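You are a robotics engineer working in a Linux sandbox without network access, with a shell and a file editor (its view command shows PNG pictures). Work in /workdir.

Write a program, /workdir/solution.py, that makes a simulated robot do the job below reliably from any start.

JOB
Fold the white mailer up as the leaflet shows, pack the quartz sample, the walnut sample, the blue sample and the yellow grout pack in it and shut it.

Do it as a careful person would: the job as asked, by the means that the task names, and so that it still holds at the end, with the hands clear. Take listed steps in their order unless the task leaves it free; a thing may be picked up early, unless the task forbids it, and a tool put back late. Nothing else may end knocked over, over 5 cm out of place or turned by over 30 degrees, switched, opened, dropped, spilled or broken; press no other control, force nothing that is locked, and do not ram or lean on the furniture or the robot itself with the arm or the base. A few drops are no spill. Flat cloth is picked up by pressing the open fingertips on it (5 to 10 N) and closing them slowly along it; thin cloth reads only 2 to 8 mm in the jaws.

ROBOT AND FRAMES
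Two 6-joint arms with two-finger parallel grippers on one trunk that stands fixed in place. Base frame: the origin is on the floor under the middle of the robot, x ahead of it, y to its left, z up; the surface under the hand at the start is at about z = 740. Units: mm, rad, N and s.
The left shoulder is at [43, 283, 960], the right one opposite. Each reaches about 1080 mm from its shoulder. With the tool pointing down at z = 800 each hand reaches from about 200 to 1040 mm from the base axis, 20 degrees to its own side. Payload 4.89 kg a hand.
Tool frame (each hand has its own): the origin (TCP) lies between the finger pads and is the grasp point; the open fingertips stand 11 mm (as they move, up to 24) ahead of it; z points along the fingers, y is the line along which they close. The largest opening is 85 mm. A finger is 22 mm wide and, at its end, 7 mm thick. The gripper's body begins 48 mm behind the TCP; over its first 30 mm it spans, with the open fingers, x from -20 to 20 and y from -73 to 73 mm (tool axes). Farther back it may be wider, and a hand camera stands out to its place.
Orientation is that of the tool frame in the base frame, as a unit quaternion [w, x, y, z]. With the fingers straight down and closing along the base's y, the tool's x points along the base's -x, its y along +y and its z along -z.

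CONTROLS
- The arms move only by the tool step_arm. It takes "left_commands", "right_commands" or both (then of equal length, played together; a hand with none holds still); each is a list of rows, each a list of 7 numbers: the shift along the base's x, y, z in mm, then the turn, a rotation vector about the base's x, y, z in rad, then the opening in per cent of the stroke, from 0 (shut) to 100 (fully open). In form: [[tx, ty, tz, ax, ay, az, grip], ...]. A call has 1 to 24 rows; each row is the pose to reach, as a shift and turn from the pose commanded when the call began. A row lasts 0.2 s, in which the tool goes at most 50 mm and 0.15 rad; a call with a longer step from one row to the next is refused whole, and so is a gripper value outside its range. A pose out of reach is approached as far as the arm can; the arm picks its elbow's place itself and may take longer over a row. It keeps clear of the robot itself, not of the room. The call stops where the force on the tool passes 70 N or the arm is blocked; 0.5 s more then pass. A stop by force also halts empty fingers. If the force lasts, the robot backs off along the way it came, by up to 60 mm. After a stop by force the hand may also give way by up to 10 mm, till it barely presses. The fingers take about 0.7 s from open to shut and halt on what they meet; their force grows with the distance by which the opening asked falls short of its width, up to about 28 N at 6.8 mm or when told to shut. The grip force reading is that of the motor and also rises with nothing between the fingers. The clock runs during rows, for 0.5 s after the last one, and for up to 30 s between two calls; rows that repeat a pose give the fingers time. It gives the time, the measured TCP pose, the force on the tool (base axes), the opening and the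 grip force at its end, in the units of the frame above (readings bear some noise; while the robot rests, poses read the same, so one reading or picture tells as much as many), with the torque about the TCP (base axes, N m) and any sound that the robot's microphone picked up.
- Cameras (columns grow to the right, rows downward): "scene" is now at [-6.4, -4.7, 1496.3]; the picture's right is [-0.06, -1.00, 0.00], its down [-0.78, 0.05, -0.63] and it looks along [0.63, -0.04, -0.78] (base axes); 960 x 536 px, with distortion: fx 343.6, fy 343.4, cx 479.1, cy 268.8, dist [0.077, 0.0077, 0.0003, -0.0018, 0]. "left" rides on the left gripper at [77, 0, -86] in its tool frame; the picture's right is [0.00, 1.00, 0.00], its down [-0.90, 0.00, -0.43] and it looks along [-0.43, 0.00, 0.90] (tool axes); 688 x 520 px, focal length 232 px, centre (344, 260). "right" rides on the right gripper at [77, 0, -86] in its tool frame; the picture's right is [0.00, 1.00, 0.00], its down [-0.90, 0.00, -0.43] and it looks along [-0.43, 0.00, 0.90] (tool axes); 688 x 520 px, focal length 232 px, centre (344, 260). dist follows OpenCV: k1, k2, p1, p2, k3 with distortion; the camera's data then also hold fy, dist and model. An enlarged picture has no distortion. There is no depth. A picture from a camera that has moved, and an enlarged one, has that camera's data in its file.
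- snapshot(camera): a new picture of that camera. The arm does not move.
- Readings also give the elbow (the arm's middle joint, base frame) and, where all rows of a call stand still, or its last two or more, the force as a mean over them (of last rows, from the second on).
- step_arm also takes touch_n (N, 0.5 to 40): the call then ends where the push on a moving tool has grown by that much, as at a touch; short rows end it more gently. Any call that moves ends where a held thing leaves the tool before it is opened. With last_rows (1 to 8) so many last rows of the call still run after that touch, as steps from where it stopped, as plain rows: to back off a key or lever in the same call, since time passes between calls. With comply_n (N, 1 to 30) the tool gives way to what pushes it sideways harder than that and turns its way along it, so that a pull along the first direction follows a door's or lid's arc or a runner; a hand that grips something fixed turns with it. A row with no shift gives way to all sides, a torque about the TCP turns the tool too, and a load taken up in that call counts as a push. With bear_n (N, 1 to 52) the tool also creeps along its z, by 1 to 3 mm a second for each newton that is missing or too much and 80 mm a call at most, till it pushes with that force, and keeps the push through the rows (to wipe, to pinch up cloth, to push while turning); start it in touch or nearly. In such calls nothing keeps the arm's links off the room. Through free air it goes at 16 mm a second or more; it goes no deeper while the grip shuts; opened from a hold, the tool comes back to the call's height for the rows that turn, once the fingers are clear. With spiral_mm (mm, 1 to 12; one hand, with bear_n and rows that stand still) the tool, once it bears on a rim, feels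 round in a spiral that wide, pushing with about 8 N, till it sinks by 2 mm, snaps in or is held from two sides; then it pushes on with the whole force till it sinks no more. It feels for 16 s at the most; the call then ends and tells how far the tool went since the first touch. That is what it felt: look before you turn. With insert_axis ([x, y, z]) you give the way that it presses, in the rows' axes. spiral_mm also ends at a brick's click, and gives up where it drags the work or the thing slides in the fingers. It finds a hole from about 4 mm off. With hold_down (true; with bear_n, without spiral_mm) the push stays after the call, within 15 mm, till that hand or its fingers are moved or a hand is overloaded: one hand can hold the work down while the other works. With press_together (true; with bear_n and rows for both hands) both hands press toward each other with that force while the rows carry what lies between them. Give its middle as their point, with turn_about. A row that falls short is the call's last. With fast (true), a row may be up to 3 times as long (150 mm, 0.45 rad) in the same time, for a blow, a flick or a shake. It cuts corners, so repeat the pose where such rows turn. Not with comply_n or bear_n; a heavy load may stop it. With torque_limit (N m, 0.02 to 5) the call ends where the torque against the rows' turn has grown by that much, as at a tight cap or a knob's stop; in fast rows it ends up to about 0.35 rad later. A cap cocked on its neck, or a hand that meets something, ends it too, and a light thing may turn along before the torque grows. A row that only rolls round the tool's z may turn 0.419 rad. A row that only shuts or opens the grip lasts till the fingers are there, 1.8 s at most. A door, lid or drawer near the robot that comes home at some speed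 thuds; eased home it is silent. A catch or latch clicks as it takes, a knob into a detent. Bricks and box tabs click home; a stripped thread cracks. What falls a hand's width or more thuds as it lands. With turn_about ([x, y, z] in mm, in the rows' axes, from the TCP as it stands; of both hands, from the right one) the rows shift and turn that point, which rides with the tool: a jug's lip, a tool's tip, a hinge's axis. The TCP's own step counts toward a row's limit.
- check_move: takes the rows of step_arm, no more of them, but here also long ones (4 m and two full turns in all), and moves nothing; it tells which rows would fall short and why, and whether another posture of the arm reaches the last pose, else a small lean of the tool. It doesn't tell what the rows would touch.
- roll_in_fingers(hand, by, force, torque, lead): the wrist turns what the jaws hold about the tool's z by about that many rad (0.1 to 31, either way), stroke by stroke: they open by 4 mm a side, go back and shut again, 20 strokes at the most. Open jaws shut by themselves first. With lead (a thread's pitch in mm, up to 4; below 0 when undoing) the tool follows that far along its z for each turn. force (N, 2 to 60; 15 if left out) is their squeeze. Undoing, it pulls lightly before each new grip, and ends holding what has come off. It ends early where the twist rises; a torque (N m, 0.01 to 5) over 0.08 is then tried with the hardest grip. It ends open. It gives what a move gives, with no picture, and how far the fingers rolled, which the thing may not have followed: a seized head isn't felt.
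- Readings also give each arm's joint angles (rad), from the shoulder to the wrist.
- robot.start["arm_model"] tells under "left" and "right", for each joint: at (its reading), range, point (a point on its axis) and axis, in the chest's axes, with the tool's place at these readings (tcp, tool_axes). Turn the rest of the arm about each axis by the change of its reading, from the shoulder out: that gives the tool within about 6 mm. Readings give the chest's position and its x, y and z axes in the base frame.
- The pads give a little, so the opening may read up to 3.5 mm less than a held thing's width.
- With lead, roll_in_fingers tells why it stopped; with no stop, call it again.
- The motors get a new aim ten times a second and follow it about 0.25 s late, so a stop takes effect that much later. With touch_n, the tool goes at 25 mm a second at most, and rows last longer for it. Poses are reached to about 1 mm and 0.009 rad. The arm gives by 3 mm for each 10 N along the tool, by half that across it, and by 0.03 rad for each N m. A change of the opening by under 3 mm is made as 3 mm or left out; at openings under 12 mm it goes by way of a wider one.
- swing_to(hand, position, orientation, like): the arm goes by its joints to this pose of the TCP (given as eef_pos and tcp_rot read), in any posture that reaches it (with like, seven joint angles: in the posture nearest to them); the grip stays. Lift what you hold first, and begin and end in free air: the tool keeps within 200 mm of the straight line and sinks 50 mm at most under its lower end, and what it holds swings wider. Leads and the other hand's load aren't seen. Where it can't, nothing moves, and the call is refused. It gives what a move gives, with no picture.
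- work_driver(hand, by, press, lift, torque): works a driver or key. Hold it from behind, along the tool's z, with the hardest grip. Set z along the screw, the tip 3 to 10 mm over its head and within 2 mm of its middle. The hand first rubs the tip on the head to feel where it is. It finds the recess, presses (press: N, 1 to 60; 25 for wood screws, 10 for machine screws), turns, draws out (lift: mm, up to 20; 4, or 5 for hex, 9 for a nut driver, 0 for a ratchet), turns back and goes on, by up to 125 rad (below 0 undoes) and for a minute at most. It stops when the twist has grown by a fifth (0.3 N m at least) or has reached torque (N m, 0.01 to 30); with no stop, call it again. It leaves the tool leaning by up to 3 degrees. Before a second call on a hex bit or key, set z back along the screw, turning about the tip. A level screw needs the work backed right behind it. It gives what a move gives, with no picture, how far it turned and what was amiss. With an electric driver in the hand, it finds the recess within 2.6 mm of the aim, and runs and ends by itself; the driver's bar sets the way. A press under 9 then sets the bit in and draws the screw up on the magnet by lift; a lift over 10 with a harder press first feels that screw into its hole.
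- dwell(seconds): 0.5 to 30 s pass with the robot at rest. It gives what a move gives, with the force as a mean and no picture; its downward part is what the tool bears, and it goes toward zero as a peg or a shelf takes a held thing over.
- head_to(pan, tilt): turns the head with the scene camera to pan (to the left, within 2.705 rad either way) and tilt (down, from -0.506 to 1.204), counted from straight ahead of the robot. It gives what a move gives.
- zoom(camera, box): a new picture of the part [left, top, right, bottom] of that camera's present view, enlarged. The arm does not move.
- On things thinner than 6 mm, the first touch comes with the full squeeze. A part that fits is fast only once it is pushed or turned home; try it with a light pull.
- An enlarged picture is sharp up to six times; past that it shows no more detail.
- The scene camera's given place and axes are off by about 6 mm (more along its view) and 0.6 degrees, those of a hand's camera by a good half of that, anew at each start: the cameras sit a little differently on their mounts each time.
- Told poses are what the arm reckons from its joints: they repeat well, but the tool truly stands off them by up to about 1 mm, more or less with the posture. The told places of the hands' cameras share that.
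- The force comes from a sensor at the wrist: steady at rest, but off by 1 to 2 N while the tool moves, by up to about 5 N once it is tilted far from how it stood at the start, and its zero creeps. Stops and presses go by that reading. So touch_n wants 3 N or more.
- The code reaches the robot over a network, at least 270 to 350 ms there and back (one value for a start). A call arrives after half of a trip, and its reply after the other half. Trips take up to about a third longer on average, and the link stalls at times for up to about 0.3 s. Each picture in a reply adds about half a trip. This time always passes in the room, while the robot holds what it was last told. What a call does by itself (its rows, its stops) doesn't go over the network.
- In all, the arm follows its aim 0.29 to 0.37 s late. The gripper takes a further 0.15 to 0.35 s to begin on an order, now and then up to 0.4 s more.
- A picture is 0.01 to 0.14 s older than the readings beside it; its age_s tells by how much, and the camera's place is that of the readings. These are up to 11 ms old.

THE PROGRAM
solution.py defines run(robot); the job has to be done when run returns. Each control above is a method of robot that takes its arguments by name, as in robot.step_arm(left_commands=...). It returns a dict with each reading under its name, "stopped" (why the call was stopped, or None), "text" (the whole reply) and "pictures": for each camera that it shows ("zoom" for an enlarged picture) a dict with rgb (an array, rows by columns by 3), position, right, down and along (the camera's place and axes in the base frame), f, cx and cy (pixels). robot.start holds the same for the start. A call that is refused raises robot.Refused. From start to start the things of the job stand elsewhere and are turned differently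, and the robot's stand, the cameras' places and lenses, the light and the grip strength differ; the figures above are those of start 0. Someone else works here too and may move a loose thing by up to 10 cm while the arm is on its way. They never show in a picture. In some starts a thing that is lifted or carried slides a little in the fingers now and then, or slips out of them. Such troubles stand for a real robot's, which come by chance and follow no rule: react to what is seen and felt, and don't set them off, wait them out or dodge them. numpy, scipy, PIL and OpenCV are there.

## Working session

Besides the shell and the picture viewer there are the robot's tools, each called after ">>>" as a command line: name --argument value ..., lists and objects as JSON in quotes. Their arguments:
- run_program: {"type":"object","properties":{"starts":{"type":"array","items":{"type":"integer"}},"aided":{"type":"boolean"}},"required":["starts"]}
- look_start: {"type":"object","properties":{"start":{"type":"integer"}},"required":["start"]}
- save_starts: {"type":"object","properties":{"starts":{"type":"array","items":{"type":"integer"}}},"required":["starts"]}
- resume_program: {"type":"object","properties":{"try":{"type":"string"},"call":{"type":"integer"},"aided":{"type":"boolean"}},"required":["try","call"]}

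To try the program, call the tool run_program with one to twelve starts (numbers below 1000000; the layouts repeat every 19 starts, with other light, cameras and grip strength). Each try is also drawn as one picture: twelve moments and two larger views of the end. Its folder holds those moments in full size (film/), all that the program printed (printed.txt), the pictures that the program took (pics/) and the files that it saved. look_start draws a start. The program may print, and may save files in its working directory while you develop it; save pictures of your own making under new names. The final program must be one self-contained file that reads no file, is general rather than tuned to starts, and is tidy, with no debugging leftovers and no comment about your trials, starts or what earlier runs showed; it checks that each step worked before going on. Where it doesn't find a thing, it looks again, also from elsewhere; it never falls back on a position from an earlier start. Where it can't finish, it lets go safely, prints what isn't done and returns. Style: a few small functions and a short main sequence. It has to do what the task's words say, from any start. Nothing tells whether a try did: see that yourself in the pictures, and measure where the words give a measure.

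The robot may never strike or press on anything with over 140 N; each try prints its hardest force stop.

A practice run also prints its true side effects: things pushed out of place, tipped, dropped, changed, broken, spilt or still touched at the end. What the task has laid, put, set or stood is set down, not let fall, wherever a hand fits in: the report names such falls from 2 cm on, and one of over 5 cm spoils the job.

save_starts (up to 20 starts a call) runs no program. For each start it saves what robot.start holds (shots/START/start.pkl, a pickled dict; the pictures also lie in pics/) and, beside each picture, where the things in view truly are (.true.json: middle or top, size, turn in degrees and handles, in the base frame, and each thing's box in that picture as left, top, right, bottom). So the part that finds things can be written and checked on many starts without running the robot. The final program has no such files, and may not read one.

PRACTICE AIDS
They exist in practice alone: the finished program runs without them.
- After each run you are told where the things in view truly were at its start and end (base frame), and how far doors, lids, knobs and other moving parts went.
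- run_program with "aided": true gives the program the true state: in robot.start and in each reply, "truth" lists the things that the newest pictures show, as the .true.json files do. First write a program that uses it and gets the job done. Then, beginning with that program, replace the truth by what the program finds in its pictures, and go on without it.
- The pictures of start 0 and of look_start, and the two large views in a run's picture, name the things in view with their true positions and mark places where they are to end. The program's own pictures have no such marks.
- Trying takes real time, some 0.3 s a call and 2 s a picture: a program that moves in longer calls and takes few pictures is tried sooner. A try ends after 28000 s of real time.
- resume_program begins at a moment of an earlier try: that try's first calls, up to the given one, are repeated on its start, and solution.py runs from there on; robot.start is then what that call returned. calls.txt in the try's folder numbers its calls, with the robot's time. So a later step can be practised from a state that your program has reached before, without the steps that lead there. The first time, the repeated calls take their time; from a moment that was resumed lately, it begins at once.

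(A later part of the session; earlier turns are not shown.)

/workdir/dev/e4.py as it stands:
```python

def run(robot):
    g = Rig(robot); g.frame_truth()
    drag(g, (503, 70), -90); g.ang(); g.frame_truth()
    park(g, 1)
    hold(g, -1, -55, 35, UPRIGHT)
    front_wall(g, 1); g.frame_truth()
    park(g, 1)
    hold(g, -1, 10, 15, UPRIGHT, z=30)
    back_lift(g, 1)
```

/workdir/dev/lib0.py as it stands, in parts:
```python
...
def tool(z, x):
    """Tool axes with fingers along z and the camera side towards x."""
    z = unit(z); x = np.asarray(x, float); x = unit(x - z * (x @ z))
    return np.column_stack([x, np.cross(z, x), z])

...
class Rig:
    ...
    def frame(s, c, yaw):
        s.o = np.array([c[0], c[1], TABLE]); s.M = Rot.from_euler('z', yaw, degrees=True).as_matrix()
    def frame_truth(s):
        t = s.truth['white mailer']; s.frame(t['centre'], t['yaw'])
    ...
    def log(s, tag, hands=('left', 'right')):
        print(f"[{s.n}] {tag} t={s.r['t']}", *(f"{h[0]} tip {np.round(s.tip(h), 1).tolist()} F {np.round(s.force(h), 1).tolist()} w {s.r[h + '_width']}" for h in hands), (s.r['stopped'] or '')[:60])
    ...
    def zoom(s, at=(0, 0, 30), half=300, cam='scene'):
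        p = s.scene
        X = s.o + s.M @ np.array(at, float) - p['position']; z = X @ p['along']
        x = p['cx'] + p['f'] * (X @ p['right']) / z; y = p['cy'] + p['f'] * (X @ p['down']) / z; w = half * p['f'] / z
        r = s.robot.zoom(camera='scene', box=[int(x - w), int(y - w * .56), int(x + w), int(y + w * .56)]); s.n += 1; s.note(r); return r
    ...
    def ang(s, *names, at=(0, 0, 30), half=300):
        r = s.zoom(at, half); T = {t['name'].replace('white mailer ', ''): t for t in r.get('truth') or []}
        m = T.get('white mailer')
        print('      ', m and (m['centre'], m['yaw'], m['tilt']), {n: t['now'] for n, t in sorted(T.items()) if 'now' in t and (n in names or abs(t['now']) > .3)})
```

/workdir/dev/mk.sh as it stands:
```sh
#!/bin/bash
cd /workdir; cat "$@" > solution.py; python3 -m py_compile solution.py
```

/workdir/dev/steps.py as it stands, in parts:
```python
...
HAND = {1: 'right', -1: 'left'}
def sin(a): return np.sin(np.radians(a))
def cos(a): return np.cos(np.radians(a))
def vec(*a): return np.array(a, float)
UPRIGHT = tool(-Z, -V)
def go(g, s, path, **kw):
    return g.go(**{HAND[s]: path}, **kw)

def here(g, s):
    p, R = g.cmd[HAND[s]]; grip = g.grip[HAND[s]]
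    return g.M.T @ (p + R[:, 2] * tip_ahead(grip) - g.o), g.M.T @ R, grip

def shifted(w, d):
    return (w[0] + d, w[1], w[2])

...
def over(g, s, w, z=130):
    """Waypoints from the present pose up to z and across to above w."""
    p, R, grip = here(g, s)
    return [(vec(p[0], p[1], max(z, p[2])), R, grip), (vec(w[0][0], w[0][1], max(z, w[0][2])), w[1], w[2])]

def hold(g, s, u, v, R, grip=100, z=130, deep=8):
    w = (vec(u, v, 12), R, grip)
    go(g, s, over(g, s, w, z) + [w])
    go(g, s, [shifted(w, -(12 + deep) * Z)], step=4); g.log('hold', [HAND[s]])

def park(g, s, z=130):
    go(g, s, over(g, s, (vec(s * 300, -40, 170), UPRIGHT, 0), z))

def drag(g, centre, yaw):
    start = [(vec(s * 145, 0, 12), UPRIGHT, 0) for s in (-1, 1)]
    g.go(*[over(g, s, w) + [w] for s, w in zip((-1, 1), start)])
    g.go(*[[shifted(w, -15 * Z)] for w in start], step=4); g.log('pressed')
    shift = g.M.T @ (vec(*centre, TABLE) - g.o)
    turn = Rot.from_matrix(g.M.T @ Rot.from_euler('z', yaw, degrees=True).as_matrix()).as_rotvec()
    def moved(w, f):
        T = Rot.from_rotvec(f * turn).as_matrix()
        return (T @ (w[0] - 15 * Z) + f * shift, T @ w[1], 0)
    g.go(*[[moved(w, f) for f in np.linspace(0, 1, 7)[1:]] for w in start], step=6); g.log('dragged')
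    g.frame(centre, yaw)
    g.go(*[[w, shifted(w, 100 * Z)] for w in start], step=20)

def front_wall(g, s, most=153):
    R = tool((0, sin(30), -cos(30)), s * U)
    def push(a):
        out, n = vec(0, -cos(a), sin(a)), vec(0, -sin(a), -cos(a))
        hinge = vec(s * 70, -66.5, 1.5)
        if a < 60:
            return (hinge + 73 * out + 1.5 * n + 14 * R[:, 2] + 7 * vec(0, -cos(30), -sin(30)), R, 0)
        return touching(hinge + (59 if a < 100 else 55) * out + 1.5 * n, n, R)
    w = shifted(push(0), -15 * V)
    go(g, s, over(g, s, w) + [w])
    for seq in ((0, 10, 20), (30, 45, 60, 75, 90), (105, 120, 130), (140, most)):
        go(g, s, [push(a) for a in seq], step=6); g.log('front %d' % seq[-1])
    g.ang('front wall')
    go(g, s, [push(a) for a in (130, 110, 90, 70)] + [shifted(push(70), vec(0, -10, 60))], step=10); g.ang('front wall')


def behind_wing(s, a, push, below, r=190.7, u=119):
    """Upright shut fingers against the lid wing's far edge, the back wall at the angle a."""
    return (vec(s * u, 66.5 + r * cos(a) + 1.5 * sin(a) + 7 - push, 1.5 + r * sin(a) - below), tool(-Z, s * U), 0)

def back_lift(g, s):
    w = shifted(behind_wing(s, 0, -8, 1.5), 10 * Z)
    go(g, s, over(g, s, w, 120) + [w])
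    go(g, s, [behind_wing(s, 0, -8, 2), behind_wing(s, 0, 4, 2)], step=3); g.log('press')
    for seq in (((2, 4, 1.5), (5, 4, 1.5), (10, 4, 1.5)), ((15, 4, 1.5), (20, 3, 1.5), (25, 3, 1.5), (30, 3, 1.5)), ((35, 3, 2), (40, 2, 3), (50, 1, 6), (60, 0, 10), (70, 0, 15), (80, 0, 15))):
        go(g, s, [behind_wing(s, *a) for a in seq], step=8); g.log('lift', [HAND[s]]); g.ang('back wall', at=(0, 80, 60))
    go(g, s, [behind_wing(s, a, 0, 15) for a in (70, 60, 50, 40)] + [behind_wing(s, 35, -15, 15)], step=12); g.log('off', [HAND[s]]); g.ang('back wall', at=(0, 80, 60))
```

View /workdir/runs/014_start18/film.png

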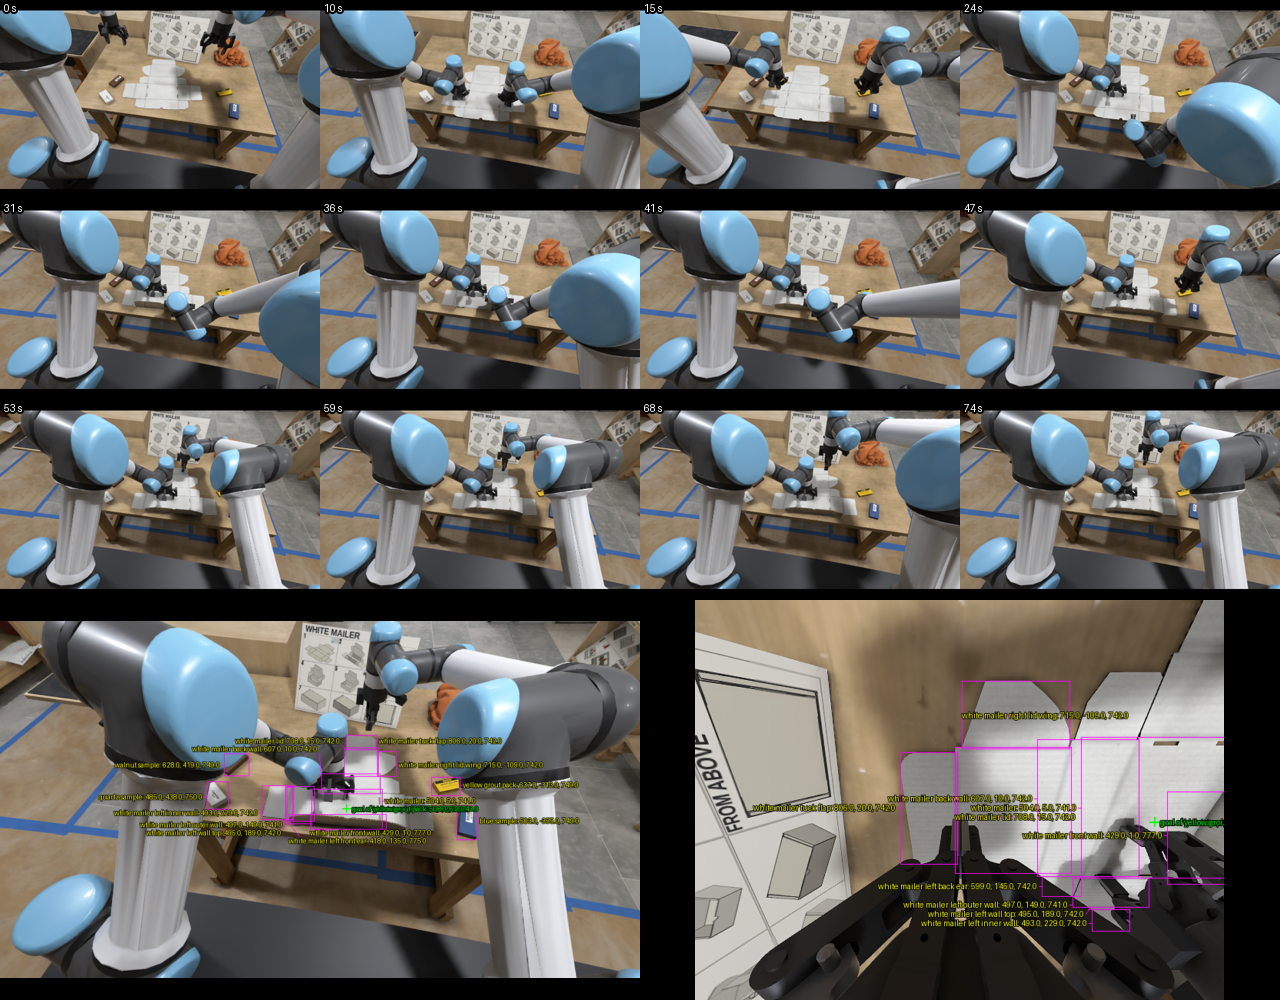

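```bash
cd /workdir && sed -i 's/most=153/most=144/' dev/steps.py && python3 - <<'E'
s=open('dev/steps.py').read()
s=s.replace("""    return [(vec(p[0], p[1], max(z, p[2])), R, grip),""","""    return [(p + 18 * Z, R, grip)] * (2 if p[2] < 5 else 0) + [(vec(p[0], p[1], max(z, p[2])), R, grip),""")
open('dev/steps.py','w').write(s)
open('dev/e4.py','w').write('''
def run(robot):
    g = Rig(robot); g.frame_truth()
    drag(g, (488, 70), -91); g.ang(); g.frame_truth()
    park(g, 1)
    hold(g, -1, -38, 30, UPRIGHT)
    front_wall(g, 1); g.frame_truth()
    park(g, 1)
    hold(g, -1, 10, 15, UPRIGHT, z=30); g.ang(); g.frame_truth()
    back_lift(g, 1)
''')
E
dev/mk.sh dev/lib0.py dev/steps.py dev/e4.py
```

```text
(no output)
```

>>> run_program --starts '[18]' --aided true

```text
start 18: the program ran to its end; ended at 75 s after 30 calls; force stops 0; side effects: wj mailer is still touched; picture: runs/015_start18/film.png
truly, at the start (base frame, mm): white mailer middle [591.0, 89.0, 741.0], turned -84.0 degrees; quartz sample middle [485.0, 438.0, 750.0], turned -131.0 degrees; white mailer inside top [595.0, 90.0, 743.0], turned -84.0 degrees; walnut sample middle [628.0, 419.0, 749.0], turned -26.0 degrees; blue sample middle [503.0, -355.0, 749.0], turned -10.0 degrees; yellow grout pack middle [637.0, -313.0, 749.0], turned -66.0 degrees; white mailer right inner wall middle [615.0, -133.0, 741.0], turned to 0.0 degrees (shut 90.0, open 0.0); white mailer right wall top middle [611.0, -94.0, 741.0], turned to 0.0 degrees (shut 90.0, open 0.0); white mailer left inner wall middle [567.0, 312.0, 741.0], turned to 0.0 degrees (shut 90.0, open 0.0); white mailer left back ear middle [678.0, 235.0, 741.0], turned to 0.0 degrees (shut 90.0, open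 0.0); white mailer left wall top middle [571.0, 273.0, 741.0], turned to 0.0 degrees (shut 90.0, open 0.0); white mailer right outer wall middle [606.0, -55.0, 741.0], turned to -0.0 degrees (shut 90.0, open 0.0); white mailer left lid wing middle [782.0, 235.0, 741.0], turned to 0.0 degrees (shut 90.0, open 0.0); white mailer left outer wall middle [575.0, 234.0, 741.0], turned to -0.0 degrees (shut 90.0, open 0.0); white mailer right back ear middle [707.0, -34.0, 741.0], turned to 0.0 degrees (shut 90.0, open 0.0); white mailer right front ear middle [504.0, -56.0, 741.0], turned to -0.0 degrees (shut 90.0, open 0.0)
truly, at the end (base frame, mm): white mailer middle [505.0, 72.0, 741.0], turned -88.0 degrees; quartz sample middle [485.0, 438.0, 750.0], turned -131.0 degrees; white mailer inside top [509.0, 72.0, 743.0], turned -88.0 degrees; walnut sample middle [628.0, 419.0, 749.0], turned -26.0 degrees; blue sample middle [503.0, -355.0, 749.0], turned -10.0 degrees; yellow grout pack middle [637.0, -313.0, 749.0], turned -66.0 degrees; white mailer back wall middle [608.0, 76.0, 742.0], turned to 0.4 degrees (shut 90.0, open 0.0); white mailer front wall middle [429.0, 70.0, 776.0], turned to 73.6 degrees (shut 90.0, open 0.0); white mailer right lid wing middle [714.0, -45.0, 743.0], turned to 1.0 degrees (shut 90.0, open 0.0); white mailer right outer wall middle [510.0, -73.0, 741.0], turned to -0.0 degrees (shut 90.0, open 0.0); white mailer right back ear middle [611.0, -59.0, 742.0], turned to -0.0 degrees (shut 90.0, open 0.0); white mailer right front ear middle [433.0, -65.0, 775.0], turned to -1.0 degrees (shut 90.0, open 0.0); white mailer left outer wall middle [500.0, 217.0, 742.0], turned to 0.0 degrees (shut 90.0, open 0.0); white mailer left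 back ear middle [602.0, 211.0, 742.0], turned to -0.0 degrees (shut 90.0, open 0.0); white mailer lid middle [710.0, 79.0, 742.0], turned to -0.5 degrees (shut 90.0, open 0.0); white mailer left front ear middle [424.0, 205.0, 775.0], turned to -1.0 degrees (shut 90.0, open 0.0)
truly, parts that move: white mailer right inner wall turns from 90 (shut) to 0 (open) degrees: 0 at the start, 0 to 0 on the way, -0 at the end; white mailer right wall top turns from 90 (shut) to 0 (open) degrees: 0 at the start, 0 to 0.1 on the way, 0.1 at the end; white mailer left inner wall turns from 90 (shut) to 0 (open) degrees: 0 at the start, 0 to 0 on the way, -0 at the end; white mailer left back ear turns from 90 (shut) to 0 (open) degrees: 0 at the start, 0 to 0 on the way, -0 at the end; white mailer left wall top turns from 90 (shut) to 0 (open) degrees: 0 at the start, 0 to 0.1 on the way, 0.1 at the end; white mailer right outer wall turns from 90 (shut) to 0 (open) degrees: -0 at the start, -0 to -0 on the way, -0 at the end; white mailer left lid wing turns from 90 (shut) to 0 (open) degrees: 0 at the start, 0 to 0 on the way, 0 at the end; white mailer left outer wall turns from 90 (shut) to 0 (open) degrees: -0 at the start, -0 to -0 on the way, 0 at the end
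[2] pressed t=4.9 l tip [-145.3, 0.1, 2.5] F [-1.2, -2.7, 13.1] w 0.0 r tip [144.5, 0.4, 3.0] F [1.4, -3.5, 13.8] w 0.0 
[3] dragged t=10.7 l tip [-136.8, -83.6, 2.6] F [-1.4, 4.9, 15.4] w 0.0 r tip [151.9, -118.5, 2.9] F [0.1, 6.3, 12.4] w 0.0 
       ([503.0, 73.0, 742.0], -89.0, 0) {}
[8] hold t=20.1 l tip [-38.1, 29.5, 2.8] F [-3.6, -6.5, 26.1] w 85.7 
[10] front 20 t=27.4 l tip [-37.8, 31.3, 2.6] F [-1.9, -0.6, 24.0] w 86.0 r tip [71.2, -136.8, 7.9] F [3.0, -4.8, -1.3] w 0.0 
[11] front 90 t=31.9 l tip [-37.8, 31.4, 2.6] F [-1.8, -0.4, 24.3] w 86.0 r tip [69.7, -74.7, 60.4] F [0.4, -2.2, -1.0] w 0.0 
[12] front 130 t=34.6 l tip [-37.8, 31.4, 2.6] F [-1.9, -0.3, 24.0] w 86.0 r tip [69.3, -34.0, 47.6] F [0.7, -0.8, 4.3] w 0.0 
[13] front 144 t=36.3 l tip [-37.8, 31.4, 2.6] F [-1.9, 0.0, 23.9] w 86.0 r tip [69.2, -24.1, 38.9] F [-0.3, -2.7, 7.4] w 0.0 
       ([506.0, 72.0, 741.0], -88.0, 0) {'front wall': 138.1, 'left front ear': -6.2, 'right front ear': -6.2}
       ([506.0, 72.0, 741.0], -88.0, 0) {'front wall': 73.7, 'left front ear': -1.0, 'right front ear': -1.0}
[19] hold t=50.2 l tip [10.3, 15.0, 3.0] F [-3.7, -5.8, 25.4] w 85.7 
       ([505.0, 73.0, 741.0], -88.0, 0) {'front wall': 73.7, 'left front ear': -1.0, 'right front ear': -1.0}
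[22] press t=57.6 l tip [11.4, 16.0, 3.0] F [-4.0, -6.2, 25.9] w 85.7 r tip [118.8, 263.5, 0.6] F [-0.8, 8.5, -0.2] w 0.0 
[23] lift t=59.9 r tip [118.9, 259.8, 34.3] F [0.8, 6.8, -0.1] w 0.0 
       ([505.0, 72.0, 741.0], -88.0, 0) {'back wall': 6.3, 'front wall': 73.6, 'lid': 5.9, 'right front ear': -1.0, 'right lid wing': 3.8}
[25] lift t=63.8 r tip [118.4, 236.1, 95.9] F [0.2, 0.1, -0.4] w 0.0 
       ([505.0, 72.0, 741.0], -88.0, 0) {'back wall': 0.4, 'front wall': 73.6, 'left front ear': -1.0, 'lid': -0.5, 'right front ear': -1.0, 'right lid wing': 1.0}
[27] lift t=69.9 r tip [118.9, 108.0, 174.5] F [0.0, 0.1, -0.3] w 0.0 
       ([505.0, 72.0, 741.0], -88.0, 0) {'back wall': 0.4, 'front wall': 73.6, 'left front ear': -1.0, 'lid': -0.5, 'right front ear': -1.0}
[29] off t=74.7 r tip [119.1, 245.4, 96.5] F [0.1, -0.3, -0.3] w 0.0 
       ([505.0, 72.0, 741.0], -88.0, 0) {'back wall': 0.4, 'front wall': 73.6, 'left front ear': -1.0, 'lid': -0.5, 'right front ear': -1.0, 'right lid wing': 1.0}
```

```bash
cd /workdir && cat > dev/e5.py <<'E'

def run(robot):
    g = Rig(robot); g.zoom((500,70,-740)) if 0 else None
    g.frame((505, 72.6), -88); s = 1
    g.cmd['left'] = (g.cmd['left'][0] - 11 * Z, g.cmd['left'][1])
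    go(g, s, [behind_wing(s, *a) for a in ((3, 3, 1.5), (9, 3, 2), (16, 3, 2.5), (23, 3, 3), (30, 3, 4), (37, 3, 6), (44, 2, 9), (50, 2, 12))], step=40); g.log('lift'); g.ang('back wall', at=(0, 80, 60))
    go(g, s, [behind_wing(s, a, 0, 15) for a in (60, 70, 80)], step=20); g.log('lift'); g.ang('back wall', at=(0, 80, 60))
    go(g, s, [behind_wing(s, a, 0, 15) for a in (70, 60, 50, 40)] + [behind_wing(s, 35, -15, 15)], step=12); g.log('off', [HAND[s]]); g.ang('back wall', at=(0, 80, 60))
E
dev/mk.sh dev/lib0.py dev/steps.py dev/e5.py; sed -n 18,24p runs/015_start18/calls.txt
```

```text
18 48.2 s step_arm
19 50.2 s step_arm
20 50.6 s zoom
21 55.0 s step_arm
22 57.6 s step_arm
23 59.9 s step_arm
24 60.2 s zoom
```

>>> resume_program --try "015_start18" --call 22 --aided true

```text
start 18: the program ran to its end; ended at 69 s after 7 calls; force stops 0; side effects: wj mailer is still touched; picture: runs/016_start18/film.png
truly, at the start (base frame, mm): white mailer middle [591.0, 89.0, 741.0], turned -84.0 degrees; quartz sample middle [485.0, 438.0, 750.0], turned -131.0 degrees; white mailer inside top [595.0, 90.0, 743.0], turned -84.0 degrees; walnut sample middle [628.0, 419.0, 749.0], turned -26.0 degrees; blue sample middle [503.0, -355.0, 749.0], turned -10.0 degrees; yellow grout pack middle [637.0, -313.0, 749.0], turned -66.0 degrees; white mailer right inner wall middle [615.0, -133.0, 741.0], turned to 0.0 degrees (shut 90.0, open 0.0); white mailer right wall top middle [611.0, -94.0, 741.0], turned to 0.0 degrees (shut 90.0, open 0.0); white mailer left inner wall middle [567.0, 312.0, 741.0], turned to 0.0 degrees (shut 90.0, open 0.0); white mailer left back ear middle [678.0, 235.0, 741.0], turned to 0.0 degrees (shut 90.0,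 open 0.0); white mailer left wall top middle [571.0, 273.0, 741.0], turned to 0.0 degrees (shut 90.0, open 0.0); white mailer right outer wall middle [606.0, -55.0, 741.0], turned to -0.0 degrees (shut 90.0, open 0.0); white mailer left lid wing middle [782.0, 235.0, 741.0], turned to 0.0 degrees (shut 90.0, open 0.0); white mailer left outer wall middle [575.0, 234.0, 741.0], turned to -0.0 degrees (shut 90.0, open 0.0); white mailer right back ear middle [707.0, -34.0, 741.0], turned to 0.0 degrees (shut 90.0, open 0.0); white mailer right front ear middle [504.0, -56.0, 741.0], turned to -0.0 degrees (shut 90.0, open 0.0)
truly, at the end (base frame, mm): white mailer middle [505.0, 72.0, 741.0], turned -88.0 degrees; quartz sample middle [485.0, 438.0, 750.0], turned -131.0 degrees; white mailer inside top [509.0, 73.0, 743.0], turned -88.0 degrees; walnut sample middle [628.0, 419.0, 749.0], turned -26.0 degrees; blue sample middle [503.0, -355.0, 749.0], turned -10.0 degrees; yellow grout pack middle [637.0, -313.0, 749.0], turned -66.0 degrees; white mailer back wall middle [608.0, 75.0, 742.0], turned to 0.3 degrees (shut 90.0, open 0.0); white mailer front wall middle [428.0, 70.0, 776.0], turned to 73.6 degrees (shut 90.0, open 0.0); white mailer right lid wing middle [713.0, -46.0, 749.0], turned to 0.6 degrees (shut 90.0, open 0.0); white mailer right outer wall middle [509.0, -72.0, 742.0], turned to 0.0 degrees (shut 90.0, open 0.0); white mailer right back ear middle [610.0, -60.0, 742.0], turned to 0.0 degrees (shut 90.0, open 0.0); white mailer left outer wall middle [501.0, 217.0, 742.0], turned to 0.1 degrees (shut 90.0, open 0.0); white mailer right front ear middle [431.0, -65.0, 775.0], turned to -1.0 degrees (shut 90.0, open 0.0); white mailer tuck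 flap middle [806.0, 81.0, 758.0], turned to 0.0 degrees (shut 90.0, open 0.0); white mailer lid middle [709.0, 78.0, 748.0], turned to 5.4 degrees (shut 90.0, open 0.0); white mailer left back ear middle [602.0, 210.0, 742.0], turned to 0.0 degrees (shut 90.0, open 0.0)
truly, parts that move: white mailer right inner wall turns from 90 (shut) to 0 (open) degrees: 0 at the start, 0 to 0 on the way, -0 at the end; white mailer right wall top turns from 90 (shut) to 0 (open) degrees: 0 at the start, 0 to 0.1 on the way, 0.1 at the end; white mailer left inner wall turns from 90 (shut) to 0 (open) degrees: 0 at the start, 0 to 0 on the way, -0 at the end; white mailer left back ear turns from 90 (shut) to 0 (open) degrees: 0 at the start, 0 to 0 on the way, 0 at the end; white mailer left wall top turns from 90 (shut) to 0 (open) degrees: 0 at the start, 0 to 0.1 on the way, 0.1 at the end; white mailer right outer wall turns from 90 (shut) to 0 (open) degrees: -0 at the start, -0 to -0 on the way, 0 at the end; white mailer left lid wing turns from 90 (shut) to 0 (open) degrees: 0 at the start, 0 to 0 on the way, 0 at the end; white mailer left outer wall turns from 90 (shut) to 0 (open) degrees: -0 at the start, -0 to 0.1 on the way, 0.1 at the end
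[2] lift t=60.9 l tip [11.3, 15.6, 2.6] F [-1.4, -6.7, 25.3] w 86.0 r tip [119.1, 192.0, 134.5] F [0.0, 0.2, -0.3] w 0.0 
       ([505.0, 72.0, 741.0], -88.0, 0) {'back wall': 0.3, 'front wall': 73.6, 'left front ear': -1.0, 'right front ear': -1.0, 'right lid wing': 0.6}
[4] lift t=63.7 l tip [11.0, 15.6, 2.6] F [-1.1, -5.6, 25.7] w 86.0 r tip [119.2, 104.7, 173.6] F [0.0, 0.2, -0.2] w 0.0 
       ([505.0, 72.0, 741.0], -88.0, 0) {'back wall': 0.3, 'front wall': 73.6, 'left front ear': -1.0, 'lid': 5.4, 'right front ear': -1.0}
[6] off t=68.3 r tip [119.0, 242.1, 95.0] F [-0.1, -0.2, 0.1] w 0.0 
       ([505.0, 72.0, 741.0], -88.0, 0) {'back wall': 0.3, 'front wall': 73.6, 'lid': 5.4, 'right front ear': -1.0, 'right lid wing': 0.6}
```

```bash
cd /workdir
python3 - <<'E'
s=open('dev/steps.py').read()
s=s[:s.index('def behind_wing')]
s+='''
def leaning(s, lean=45):
    """Fingers pointing inward and down from the side s, the camera to the front."""
    return tool((-s * sin(lean), 0, -cos(lean)), -V)

def back_wall(g, s, most=140):
    R = leaning(s)
    def under(a, r=216):
        n = vec(0, sin(a), -cos(a))
        edge = vec(s * 92, 66.5 + r * cos(a), 1.5 + r * sin(a)) + 1.5 * n
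        return (edge + 22 * R[:, 2] + n * (11 * abs(n @ R[:, 0]) + 7 * abs(n @ R[:, 1]) + 22 * max(0, -n @ R[:, 2])), R, 0)
    poke = (vec(-s * 35, -135, 12), tool(-Z, -s * U), 0)
    w = (vec(s * 125, 283, 7), R, 0)
    go(g, s, over(g, s, w, 100) + [w])
    go(g, -s, over(g, -s, poke, 100) + [poke])
    go(g, -s, [shifted(poke, -15.5 * Z)], step=2); g.log('poke'); g.ang('back wall', 'lid', 'front wall', at=(0, 80, 60))
    go(g, s, [(vec(s * 72, 283, 7), R, 0)], step=15); g.log('under')
    go(g, -s, [poke], step=3)
    hold(g, -s, -s * 10, -42, tool((0, sin(40), -cos(40)), -V), z=60, deep=2); g.ang('back wall', 'lid', at=(0, 80, 60))
    for seq in ((10, 15, 20), (30, 45), (60, 75, 90), (105, 120, 130), (most,)):
        go(g, s, [under(a) for a in seq], step=15); g.log('back %d' % seq[-1]); g.ang('back wall', 'lid', at=(0, 80, 60))
    go(g, s, [under(a) for a in (130, 115, 100, 85, 70, 60)], step=15); g.ang('back wall', 'lid', at=(0, 80, 60))
    go(g, s, [shifted(under(60), s * 100 * U)])
'''
open('dev/steps.py','w').write(s)
open('dev/e4.py','w').write('''
def run(robot):
    g = Rig(robot); g.frame_truth()
    drag(g, (476, 68), -91.5); g.ang(); g.frame_truth()
    back_wall(g, 1)
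''')
E
dev/mk.sh dev/lib0.py dev/steps.py dev/e4.py
```

```text
(no output)
```

>>> run_program --starts '[18]' --aided true

```text
start 18: the program ran to its end; ended at 60 s after 27 calls; force stops 0; side effects: wj mailer is still touched; picture: runs/017_start18/film.png
truly, at the start (base frame, mm): white mailer middle [591.0, 89.0, 741.0], turned -84.0 degrees; quartz sample middle [485.0, 438.0, 750.0], turned -131.0 degrees; white mailer inside top [595.0, 90.0, 743.0], turned -84.0 degrees; walnut sample middle [628.0, 419.0, 749.0], turned -26.0 degrees; blue sample middle [503.0, -355.0, 749.0], turned -10.0 degrees; yellow grout pack middle [637.0, -313.0, 749.0], turned -66.0 degrees; white mailer right inner wall middle [615.0, -133.0, 741.0], turned to 0.0 degrees (shut 90.0, open 0.0); white mailer right wall top middle [611.0, -94.0, 741.0], turned to 0.0 degrees (shut 90.0, open 0.0); white mailer left inner wall middle [567.0, 312.0, 741.0], turned to 0.0 degrees (shut 90.0, open 0.0); white mailer left back ear middle [678.0, 235.0, 741.0], turned to 0.0 degrees (shut 90.0, open 0.0); white mailer left wall top middle [571.0, 273.0, 741.0], turned to 0.0 degrees (shut 90.0, open 0.0); white mailer right outer wall middle [606.0, -55.0, 741.0], turned to -0.0 degrees (shut 90.0, open 0.0); white mailer left lid wing middle [782.0, 235.0, 741.0], turned to 0.0 degrees (shut 90.0, open 0.0); white mailer left outer wall middle [575.0, 234.0, 741.0], turned to -0.0 degrees (shut 90.0, open 0.0); white mailer right back ear middle [707.0, -34.0, 741.0], turned to 0.0 degrees (shut 90.0, open 0.0); white mailer right front ear middle [504.0, -56.0, 741.0], turned to -0.0 degrees (shut 90.0, open 0.0)
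truly, at the end (base frame, mm): white mailer middle [495.0, 81.0, 741.0], turned -84.0 degrees; quartz sample middle [485.0, 438.0, 750.0], turned -131.0 degrees; white mailer inside top [499.0, 82.0, 743.0], turned -84.0 degrees; walnut sample middle [628.0, 419.0, 749.0], turned -26.0 degrees; blue sample middle [503.0, -355.0, 749.0], turned -10.0 degrees; yellow grout pack middle [637.0, -313.0, 749.0], turned -66.0 degrees; white mailer front wall middle [393.0, 71.0, 742.0], turned to 0.1 degrees (shut 90.0, open 0.0); white mailer left front ear middle [381.0, 206.0, 742.0], turned to 0.1 degrees (shut 90.0, open 0.0); white mailer right front ear middle [407.0, -63.0, 742.0], turned to 0.1 degrees (shut 90.0, open 0.0); white mailer left outer wall middle [481.0, 226.0, 742.0], turned to 0.1 degrees (shut 90.0, open 0.0); white mailer back wall middle [598.0, 91.0, 741.0], turned to -0.0 degrees (shut 90.0, open 0.0); white mailer right outer wall middle [509.0, -63.0, 742.0], turned to 0.0 degrees (shut 90.0, open 0.0); white mailer left wall top middle [477.0, 265.0, 742.0], turned to 0.1 degrees (shut 90.0, open 0.0); white mailer right wall top middle [513.0, -103.0, 742.0], turned to 0.1 degrees (shut 90.0, open 0.0); white mailer left back ear middle [583.0, 226.0, 742.0], turned to 0.0 degrees (shut 90.0, open 0.0); white mailer right back ear middle [609.0, -43.0, 742.0], turned to 0.0 degrees (shut 90.0, open 0.0)
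truly, parts that move: white mailer right inner wall turns from 90 (shut) to 0 (open) degrees: 0 at the start, 0 to 0 on the way, 0 at the end; white mailer right wall top turns from 90 (shut) to 0 (open) degrees: 0 at the start, 0 to 0.1 on the way, 0.1 at the end; white mailer left inner wall turns from 90 (shut) to 0 (open) degrees: 0 at the start, 0 to 0 on the way, 0 at the end; white mailer left back ear turns from 90 (shut) to 0 (open) degrees: 0 at the start, 0 to 0 on the way, 0 at the end; white mailer left wall top turns from 90 (shut) to 0 (open) degrees: 0 at the start, 0 to 0.1 on the way, 0.1 at the end; white mailer right outer wall turns from 90 (shut) to 0 (open) degrees: -0 at the start, -0 to 0.1 on the way, 0 at the end; white mailer left lid wing turns from 90 (shut) to 0 (open) degrees: 0 at the start, 0 to 0 on the way, 0 at the end; white mailer left outer wall turns from 90 (shut) to 0 (open) degrees: -0 at the start, -0 to 0.1 on the way, 0.1 at the end
[2] pressed t=4.8 l tip [-144.9, -0.0, 2.4] F [-1.1, -2.7, 14.7] w 0.0 r tip [144.6, 0.4, 3.0] F [1.6, -3.3, 14.0] w 0.0 
[3] dragged t=10.7 l tip [-135.4, -94.7, 2.7] F [-1.3, 5.9, 14.6] w 0.0 r tip [152.6, -131.9, 2.8] F [1.3, 4.1, 14.3] w 0.0 
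       ([494.0, 71.0, 742.0], -89.0, 0) {}
[8] poke t=23.8 l tip [-35.3, -135.1, -2.0] F [-0.5, -0.3, 4.8] w 0.0 r tip [125.2, 283.1, 7.2] F [1.0, 0.3, 0.2] w 0.0 
       ([493.0, 71.0, 753.0], -89.0, 5) {'front wall': -5.0, 'lid': 0.0}
[10] under t=26.1 l tip [-35.3, -135.2, -2.5] F [-0.0, -0.1, 3.2] w 0.0 r tip [72.2, 283.2, 7.0] F [1.9, 0.6, 0.0] w 0.0 
[13] hold t=34.7 l tip [-9.9, -42.0, 9.8] F [-1.7, -0.6, 28.4] w 85.7 
       ([495.0, 81.0, 741.0], -84.0, 0) {'back wall': -0.0, 'lid': 0.1}
[15] back 20 t=37.3 l tip [-9.9, -42.0, 9.8] F [-1.8, -0.5, 28.2] w 85.7 r tip [75.7, 272.6, 50.3] F [0.9, 0.5, -0.1] w 0.0 
       ([495.0, 81.0, 741.0], -84.0, 0) {'back wall': -0.0, 'lid': 0.1}
[17] back 45 t=40.3 l tip [-9.8, -42.0, 9.8] F [-2.0, -0.9, 28.6] w 85.7 r tip [76.1, 228.4, 129.8] F [1.3, 0.4, -0.1] w 0.0 
       ([495.0, 81.0, 741.0], -84.0, 0) {'back wall': -0.0, 'lid': 0.1}
[19] back 90 t=44.3 l tip [-9.8, -41.9, 9.8] F [-1.7, -0.2, 28.3] w 85.7 r tip [76.1, 78.5, 202.0] F [1.0, 0.7, 0.1] w 0.0 
       ([495.0, 81.0, 741.0], -84.0, 0) {'back wall': -0.0}
[21] back 130 t=48.1 l tip [-9.8, -41.9, 9.8] F [-1.2, -0.9, 28.3] w 85.7 r tip [76.3, -54.9, 166.8] F [1.0, 0.4, 0.3] w 0.0 
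       ([495.0, 81.0, 741.0], -84.0, 0) {'back wall': -0.0}
[23] back 140 t=50.2 l tip [-9.8, -41.9, 9.8] F [-1.4, -0.5, 28.5] w 85.7 r tip [76.5, -83.5, 143.5] F [0.9, 0.6, 0.0] w 0.0 
       ([495.0, 81.0, 741.0], -84.0, 0) {'back wall': -0.0}
       ([495.0, 81.0, 741.0], -84.0, 0) {'back wall': -0.0}
```

View /workdir/runs/017_start18/pics/009_zoom.png

```text
The path /workdir/runs/017_start18/pics/009_zoom.png does not exist. Please provide a valid path.
```

```bash
cd /workdir && ls runs/017_start18/pics | grep zoom.png; cat runs/017_start18/calls.txt | head -14
```

```text
006_zoom.png
012_zoom.png
018_zoom.png
020_zoom.png
023_zoom.png
025_zoom.png
028_zoom.png
030_zoom.png
033_zoom.png
1 3.0 s step_arm
2 4.8 s step_arm
3 10.7 s step_arm
4 13.0 s step_arm
5 13.4 s zoom
6 17.1 s step_arm
7 21.1 s step_arm
8 23.8 s step_arm
9 24.1 s zoom
10 26.1 s step_arm
11 28.4 s step_arm
12 32.9 s step_arm
13 34.7 s step_arm
14 35.1 s zoom
```

View /workdir/runs/017_start18/pics/012_zoom.png

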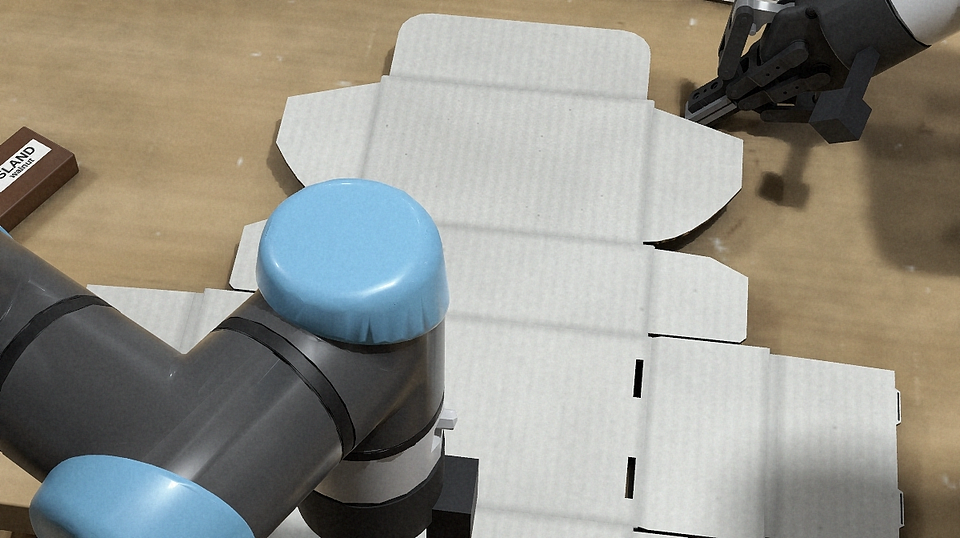

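```bash
cd /workdir && python3 - <<'E'
s=open('dev/steps.py').read()
s=s[:s.index('def back_wall')]
s=s.replace("def drag(g, centre, yaw):\n    start = [(vec(s * 145, 0, 12)","def drag(g, centre, yaw, v=0):\n    start = [(vec(s * 145, v, 12)")
s+='''
def rocked(w, tilt, edge):
    T = Rot.from_euler('x', tilt, degrees=True).as_matrix(); pivot = vec(0, edge, 0)
    return (pivot + T @ (w[0] - pivot), T @ w[1], w[2])

def under_tuck(s, a, r=216):
    R = leaning(s); n = vec(0, sin(a), -cos(a))
    edge = vec(s * 92, 66.5 + r * cos(a), 1.5 + r * sin(a)) + 1.5 * n
    return (edge + 22 * R[:, 2] + n * (11 * abs(n @ R[:, 0]) + 7 * abs(n @ R[:, 1]) + 22 * max(0, -n @ R[:, 2])), R, 0)

def back_wall(g, s, edge):
    R = leaning(s)
    w = (vec(s * 125, 280, 8), R, 0)
    go(g, s, over(g, s, w, 100) + [w])
    hold(g, -s, -s * 10, edge + 8, tool(-Z, -s * U), grip=62, deep=5); held = here(g, -s)
    go(g, -s, [rocked(held, t, edge) for t in (3, 6, 9, 12)]); g.log('rock'); g.ang('back wall', 'lid', 'front wall', at=(0, 80, 60))
    go(g, s, [(vec(s * 70, 280, 8), R, 0)], step=15); g.log('under')
    go(g, -s, [rocked(held, t, edge) for t in (9, 6, 3, 0)]); g.log('rock'); g.ang('back wall', 'lid', at=(0, 80, 60))
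    for seq in ((10, 15, 20), (30, 45), (60, 75)):
        go(g, s, [under_tuck(s, a) for a in seq], step=15); g.log('back %d' % seq[-1]); g.ang('back wall', 'lid', at=(0, 80, 60))
    go(g, s, [under_tuck(s, a) for a in (60, 45, 33)], step=15); g.ang('back wall', 'lid', at=(0, 80, 60))
    hold(g, -s, -s * 228, 22, tool(-Z, -s * U), grip=62, z=110)
    for seq in ((45, 60, 75, 90), (105, 120, 130), (140,), (148,)):
        go(g, s, [under_tuck(s, a) for a in seq], step=15); g.log('back %d' % seq[-1]); g.ang('back wall', 'lid', at=(0, 80, 60))
    go(g, s, [under_tuck(s, a) for a in (130, 115, 100, 85, 70, 60)], step=15); g.ang('back wall', 'lid', at=(0, 80, 60))
    go(g, s, [shifted(under_tuck(s, 60), s * 100 * U)])
'''
open('dev/steps.py','w').write(s)
open('dev/e4.py','w').write('''
def run(robot):
    g = Rig(robot); g.frame((506, 72), -88)
    g.cmd['left'] = (g.cmd['left'][0] - 5 * Z, g.cmd['left'][1])
    drag(g, (400, 68), -90.5, 35); g.ang(); g.frame_truth()
    back_wall(g, 1, 395 - g.o[0])
''')
E
dev/mk.sh dev/lib0.py dev/steps.py dev/e4.py
```

```text
(no output)
```

>>> resume_program --try "015_start18" --call 17 --aided true

```text
start 18: the program ran to its end; ended at 128 s after 37 calls; force stops 0; side effects: wj mailer left side is still touched; wj mailer left roll is still touched; wj mailer left inner is still touched; picture: runs/018_start18/film.png
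truly, at the start (base frame, mm): white mailer middle [591.0, 89.0, 741.0], turned -84.0 degrees; quartz sample middle [485.0, 438.0, 750.0], turned -131.0 degrees; white mailer inside top [595.0, 90.0, 743.0], turned -84.0 degrees; walnut sample middle [628.0, 419.0, 749.0], turned -26.0 degrees; blue sample middle [503.0, -355.0, 749.0], turned -10.0 degrees; yellow grout pack middle [637.0, -313.0, 749.0], turned -66.0 degrees; white mailer right inner wall middle [615.0, -133.0, 741.0], turned to 0.0 degrees (shut 90.0, open 0.0); white mailer right wall top middle [611.0, -94.0, 741.0], turned to 0.0 degrees (shut 90.0, open 0.0); white mailer left inner wall middle [567.0, 312.0, 741.0], turned to 0.0 degrees (shut 90.0, open 0.0); white mailer left back ear middle [678.0, 235.0, 741.0], turned to 0.0 degrees (shut 90.0, open 0.0); white mailer left wall top middle [571.0, 273.0, 741.0], turned to 0.0 degrees (shut 90.0, open 0.0); white mailer right outer wall middle [606.0, -55.0, 741.0], turned to -0.0 degrees (shut 90.0, open 0.0); white mailer left lid wing middle [782.0, 235.0, 741.0], turned to 0.0 degrees (shut 90.0, open 0.0); white mailer left outer wall middle [575.0, 234.0, 741.0], turned to -0.0 degrees (shut 90.0, open 0.0); white mailer right back ear middle [707.0, -34.0, 741.0], turned to 0.0 degrees (shut 90.0, open 0.0); white mailer right front ear middle [504.0, -56.0, 741.0], turned to -0.0 degrees (shut 90.0, open 0.0)
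truly, at the end (base frame, mm): white mailer middle [421.0, 113.0, 742.0], turned -88.0 degrees; quartz sample middle [485.0, 438.0, 750.0], turned -131.0 degrees; white mailer inside top [425.0, 113.0, 743.0], turned -88.0 degrees; walnut sample middle [628.0, 419.0, 749.0], turned -26.0 degrees; blue sample middle [503.0, -355.0, 749.0], turned -10.0 degrees; yellow grout pack middle [637.0, -313.0, 749.0], turned -66.0 degrees; white mailer left wall top middle [414.0, 298.0, 741.0], turned to -0.1 degrees (shut 90.0, open 0.0); white mailer left outer wall middle [416.0, 258.0, 741.0], turned to -0.0 degrees (shut 90.0, open 0.0); white mailer left inner wall middle [413.0, 337.0, 741.0], turned to 0.1 degrees (shut 90.0, open 0.0); white mailer left back ear middle [514.0, 251.0, 756.0], turned to 0.0 degrees (shut 90.0, open 0.0); white mailer left front ear middle [337.0, 245.0, 775.0], turned to -1.0 degrees (shut 90.0, open 0.0); white mailer right lid wing middle [618.0, -5.0, 799.0], turned to 0.0 degrees (shut 90.0, open 0.0); white mailer left lid wing middle [609.0, 244.0, 799.0], turned to 0.0 degrees (shut 90.0, open 0.0); white mailer back wall middle [520.0, 116.0, 757.0], turned to 24.6 degrees (shut 90.0, open 0.0); white mailer front wall middle [342.0, 110.0, 776.0], turned to 70.8 degrees (shut 90.0, open 0.0); white mailer right back ear middle [524.0, -19.0, 756.0], turned to 0.0 degrees (shut 90.0, open 0.0)
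truly, parts that move: white mailer right inner wall turns from 90 (shut) to 0 (open) degrees: 0 at the start, 0 to 0 on the way, -0 at the end; white mailer right wall top turns from 90 (shut) to 0 (open) degrees: 0 at the start, 0 to 0.1 on the way, 0.1 at the end; white mailer left inner wall turns from 90 (shut) to 0 (open) degrees: 0 at the start, 0 to 0.1 on the way, 0.1 at the end; white mailer left back ear turns from 90 (shut) to 0 (open) degrees: 0 at the start, 0 to 0.1 on the way, 0 at the end; white mailer left wall top turns from 90 (shut) to 0 (open) degrees: 0 at the start, -0.1 to 0.2 on the way, -0.1 at the end; white mailer right outer wall turns from 90 (shut) to 0 (open) degrees: -0 at the start, -0 to -0 on the way, -0 at the end; white mailer left lid wing turns from 90 (shut) to 0 (open) degrees: 0 at the start, 0 to 0 on the way, 0 at the end; white mailer left outer wall turns from 90 (shut) to 0 (open) degrees: -0 at the start, -0 to -0 on the way, -0 at the end
[12] under t=75.5 l tip [-10.1, -14.7, 3.1] F [-3.4, -11.0, 29.8] w 57.2 r tip [72.6, 281.3, 9.1] F [8.6, 3.3, -0.1] w 0.0 
[13] rock t=77.3 l tip [-10.0, -10.6, 2.2] F [-4.9, -1.8, 29.8] w 56.2 r tip [70.9, 280.5, 7.9] F [5.0, 1.9, -1.2] w 0.0 
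       ([416.0, 69.0, 742.0], -88.0, 0) {'back wall': 8.5, 'front wall': 70.9, 'left front ear': -1.0, 'lid': 5.3, 'right front ear': -1.0, 'tuck flap': -2.1}
[15] back 20 t=79.9 l tip [-10.0, -9.1, 2.6] F [-4.6, 1.5, 30.0] w 56.2 r tip [76.6, 273.1, 50.4] F [3.9, -0.2, -1.5] w 0.0 
       ([416.0, 69.0, 742.0], -88.0, 2) {'back wall': 13.4, 'front wall': 70.9, 'left front ear': -1.0, 'lid': 8.9, 'right front ear': -1.0, 'tuck flap': -1.0}
[17] back 45 t=82.8 l tip [-10.0, -8.8, 2.7] F [-4.4, 1.9, 29.9] w 56.2 r tip [76.3, 228.1, 129.6] F [2.3, 1.4, -1.6] w 0.0 
       ([416.0, 69.0, 742.0], -88.0, 2) {'back wall': 36.9, 'front wall': 70.9, 'left front ear': -1.0, 'lid': 10.8, 'right front ear': -1.0}
[19] back 75 t=86.0 l tip [-9.9, -9.3, 2.6] F [-4.3, 0.9, 29.8] w 56.2 r tip [76.6, 135.3, 190.7] F [3.6, 1.4, -1.4] w 0.0 
       ([416.0, 69.0, 742.0], -88.0, 2) {'back wall': 67.7, 'front wall': 70.9, 'left front ear': -1.0, 'lid': 9.6, 'right front ear': -1.0}
       ([416.0, 69.0, 741.0], -88.0, 0) {'back wall': 33.4, 'front wall': 70.9, 'left front ear': -1.0, 'lid': 1.7, 'right front ear': -1.0, 'tuck flap': 1.2}
[26] hold t=106.4 l tip [-224.6, 22.7, 2.0] F [11.3, -2.6, 27.1] w 56.2 
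[27] back 90 t=110.5 l tip [-224.9, 22.7, 2.0] F [10.8, -2.0, 27.1] w 56.2 r tip [76.8, 78.9, 201.4] F [1.3, 0.1, 0.1] w 0.0 
       ([421.0, 113.0, 742.0], -88.0, 0) {'back wall': 24.6, 'front wall': 70.8, 'left front ear': -1.0}
[29] back 130 t=114.2 l tip [-224.9, 22.7, 2.0] F [10.6, -2.3, 27.5] w 56.2 r tip [76.8, -54.5, 165.9] F [0.9, 0.4, 0.2] w 0.0 
       ([421.0, 113.0, 742.0], -88.0, 0) {'back wall': 24.6, 'left front ear': -1.0, 'right front ear': -1.0}
[31] back 140 t=117.3 l tip [-224.9, 22.7, 2.0] F [10.3, -2.0, 27.6] w 56.2 r tip [76.9, -83.4, 142.8] F [1.0, 0.4, 0.0] w 0.0 
       ([421.0, 113.0, 742.0], -88.0, 0) {'front wall': 70.8, 'left front ear': -1.0, 'right front ear': -1.0}
[33] back 148 t=119.3 l tip [-224.9, 22.7, 2.0] F [10.2, -2.3, 27.1] w 56.2 r tip [76.6, -103.5, 120.9] F [1.1, 0.3, -0.1] w 0.0 
       ([421.0, 113.0, 742.0], -88.0, 0) {'front wall': 70.8, 'left front ear': -1.0, 'right front ear': -1.0}
       ([421.0, 113.0, 742.0], -88.0, 0) {'left front ear': -1.0, 'lid': -0.3, 'tuck flap': 1.2}
```

```bash
cd /workdir && head -8 runs/018_start18/printed.txt; cat runs/018_start18/calls.txt | sed -n 18,46p | tr '\n' ';'; ls runs/018_start18/pics | grep zoom.png | tr '\n' ' '
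```

```text
[3] pressed t=52.3 l tip [-145.2, 33.5, 2.3] F [-2.3, -6.1, 28.0] w 0.0 r tip [145.3, 35.0, 3.1] F [1.5, -2.6, 13.8] w 0.0 
[4] dragged t=58.2 l tip [-142.9, -59.3, 2.4] F [-0.9, 10.7, 26.3] w 0.0 r tip [145.8, -73.6, 2.9] F [1.4, 5.7, 12.7] w 0.0 
       ([414.0, 69.0, 742.0], -89.0, 0) {'left front ear': -1.0, 'right front ear': -1.0}
[9] hold t=70.6 l tip [-10.2, -10.9, 2.5] F [-6.3, -3.0, 31.7] w 56.2 
[10] rock t=73.1 l tip [-10.0, -14.2, 3.8] F [-3.4, -10.3, 32.0] w 56.9 r tip [124.8, 279.7, 8.5] F [1.2, 0.6, 0.0] w 0.0 
       ([414.0, 69.0, 745.0], -89.0, 9) {'back wall': -1.2, 'front wall': 73.1, 'left front ear': -1.0, 'lid': 0.0, 'right front ear': -1.0}
[12] under t=75.5 l tip [-10.1, -14.7, 3.1] F [-3.4, -11.0, 29.8] w 57.2 r tip [72.6, 281.3, 9.1] F [8.6, 3.3, -0.1] w 0.0 
[13] rock t=77.3 l tip [-10.0, -10.6, 2.2] F [-4.9, -1.8, 29.8] w 56.2 r tip [70.9, 280.5, 7.9] F [5.0, 1.9, -1.2] w 0.0 
18 46.3 s snapshot;19 50.5 s step_arm;20 52.3 s step_arm;21 58.2 s step_arm;22 60.5 s step_arm;23 60.8 s zoom;24 64.2 s step_arm;25 68.6 s step_arm;26 70.6 s step_arm;27 73.1 s step_arm;28 73.5 s zoom;29 75.5 s step_arm;30 77.3 s step_arm;31 77.7 s zoom;32 79.9 s step_arm;33 80.2 s zoom;34 82.8 s step_arm;35 83.2 s zoom;36 86.0 s step_arm;37 86.3 s zoom;38 89.8 s step_arm;39 90.1 s zoom;40 91.9 s step_arm;41 97.7 s step_arm;42 103.6 s step_arm;43 106.4 s step_arm;44 110.5 s step_arm;45 110.8 s zoom;46 114.2 s step_arm;031_zoom.png 038_zoom.png 042_zoom.png 044_zoom.png 047_zoom.png 049_zoom.png 052_zoom.png 061_zoom.png 063_zoom.png 066_zoom.png 068_zoom.png 071_zoom.png 
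```

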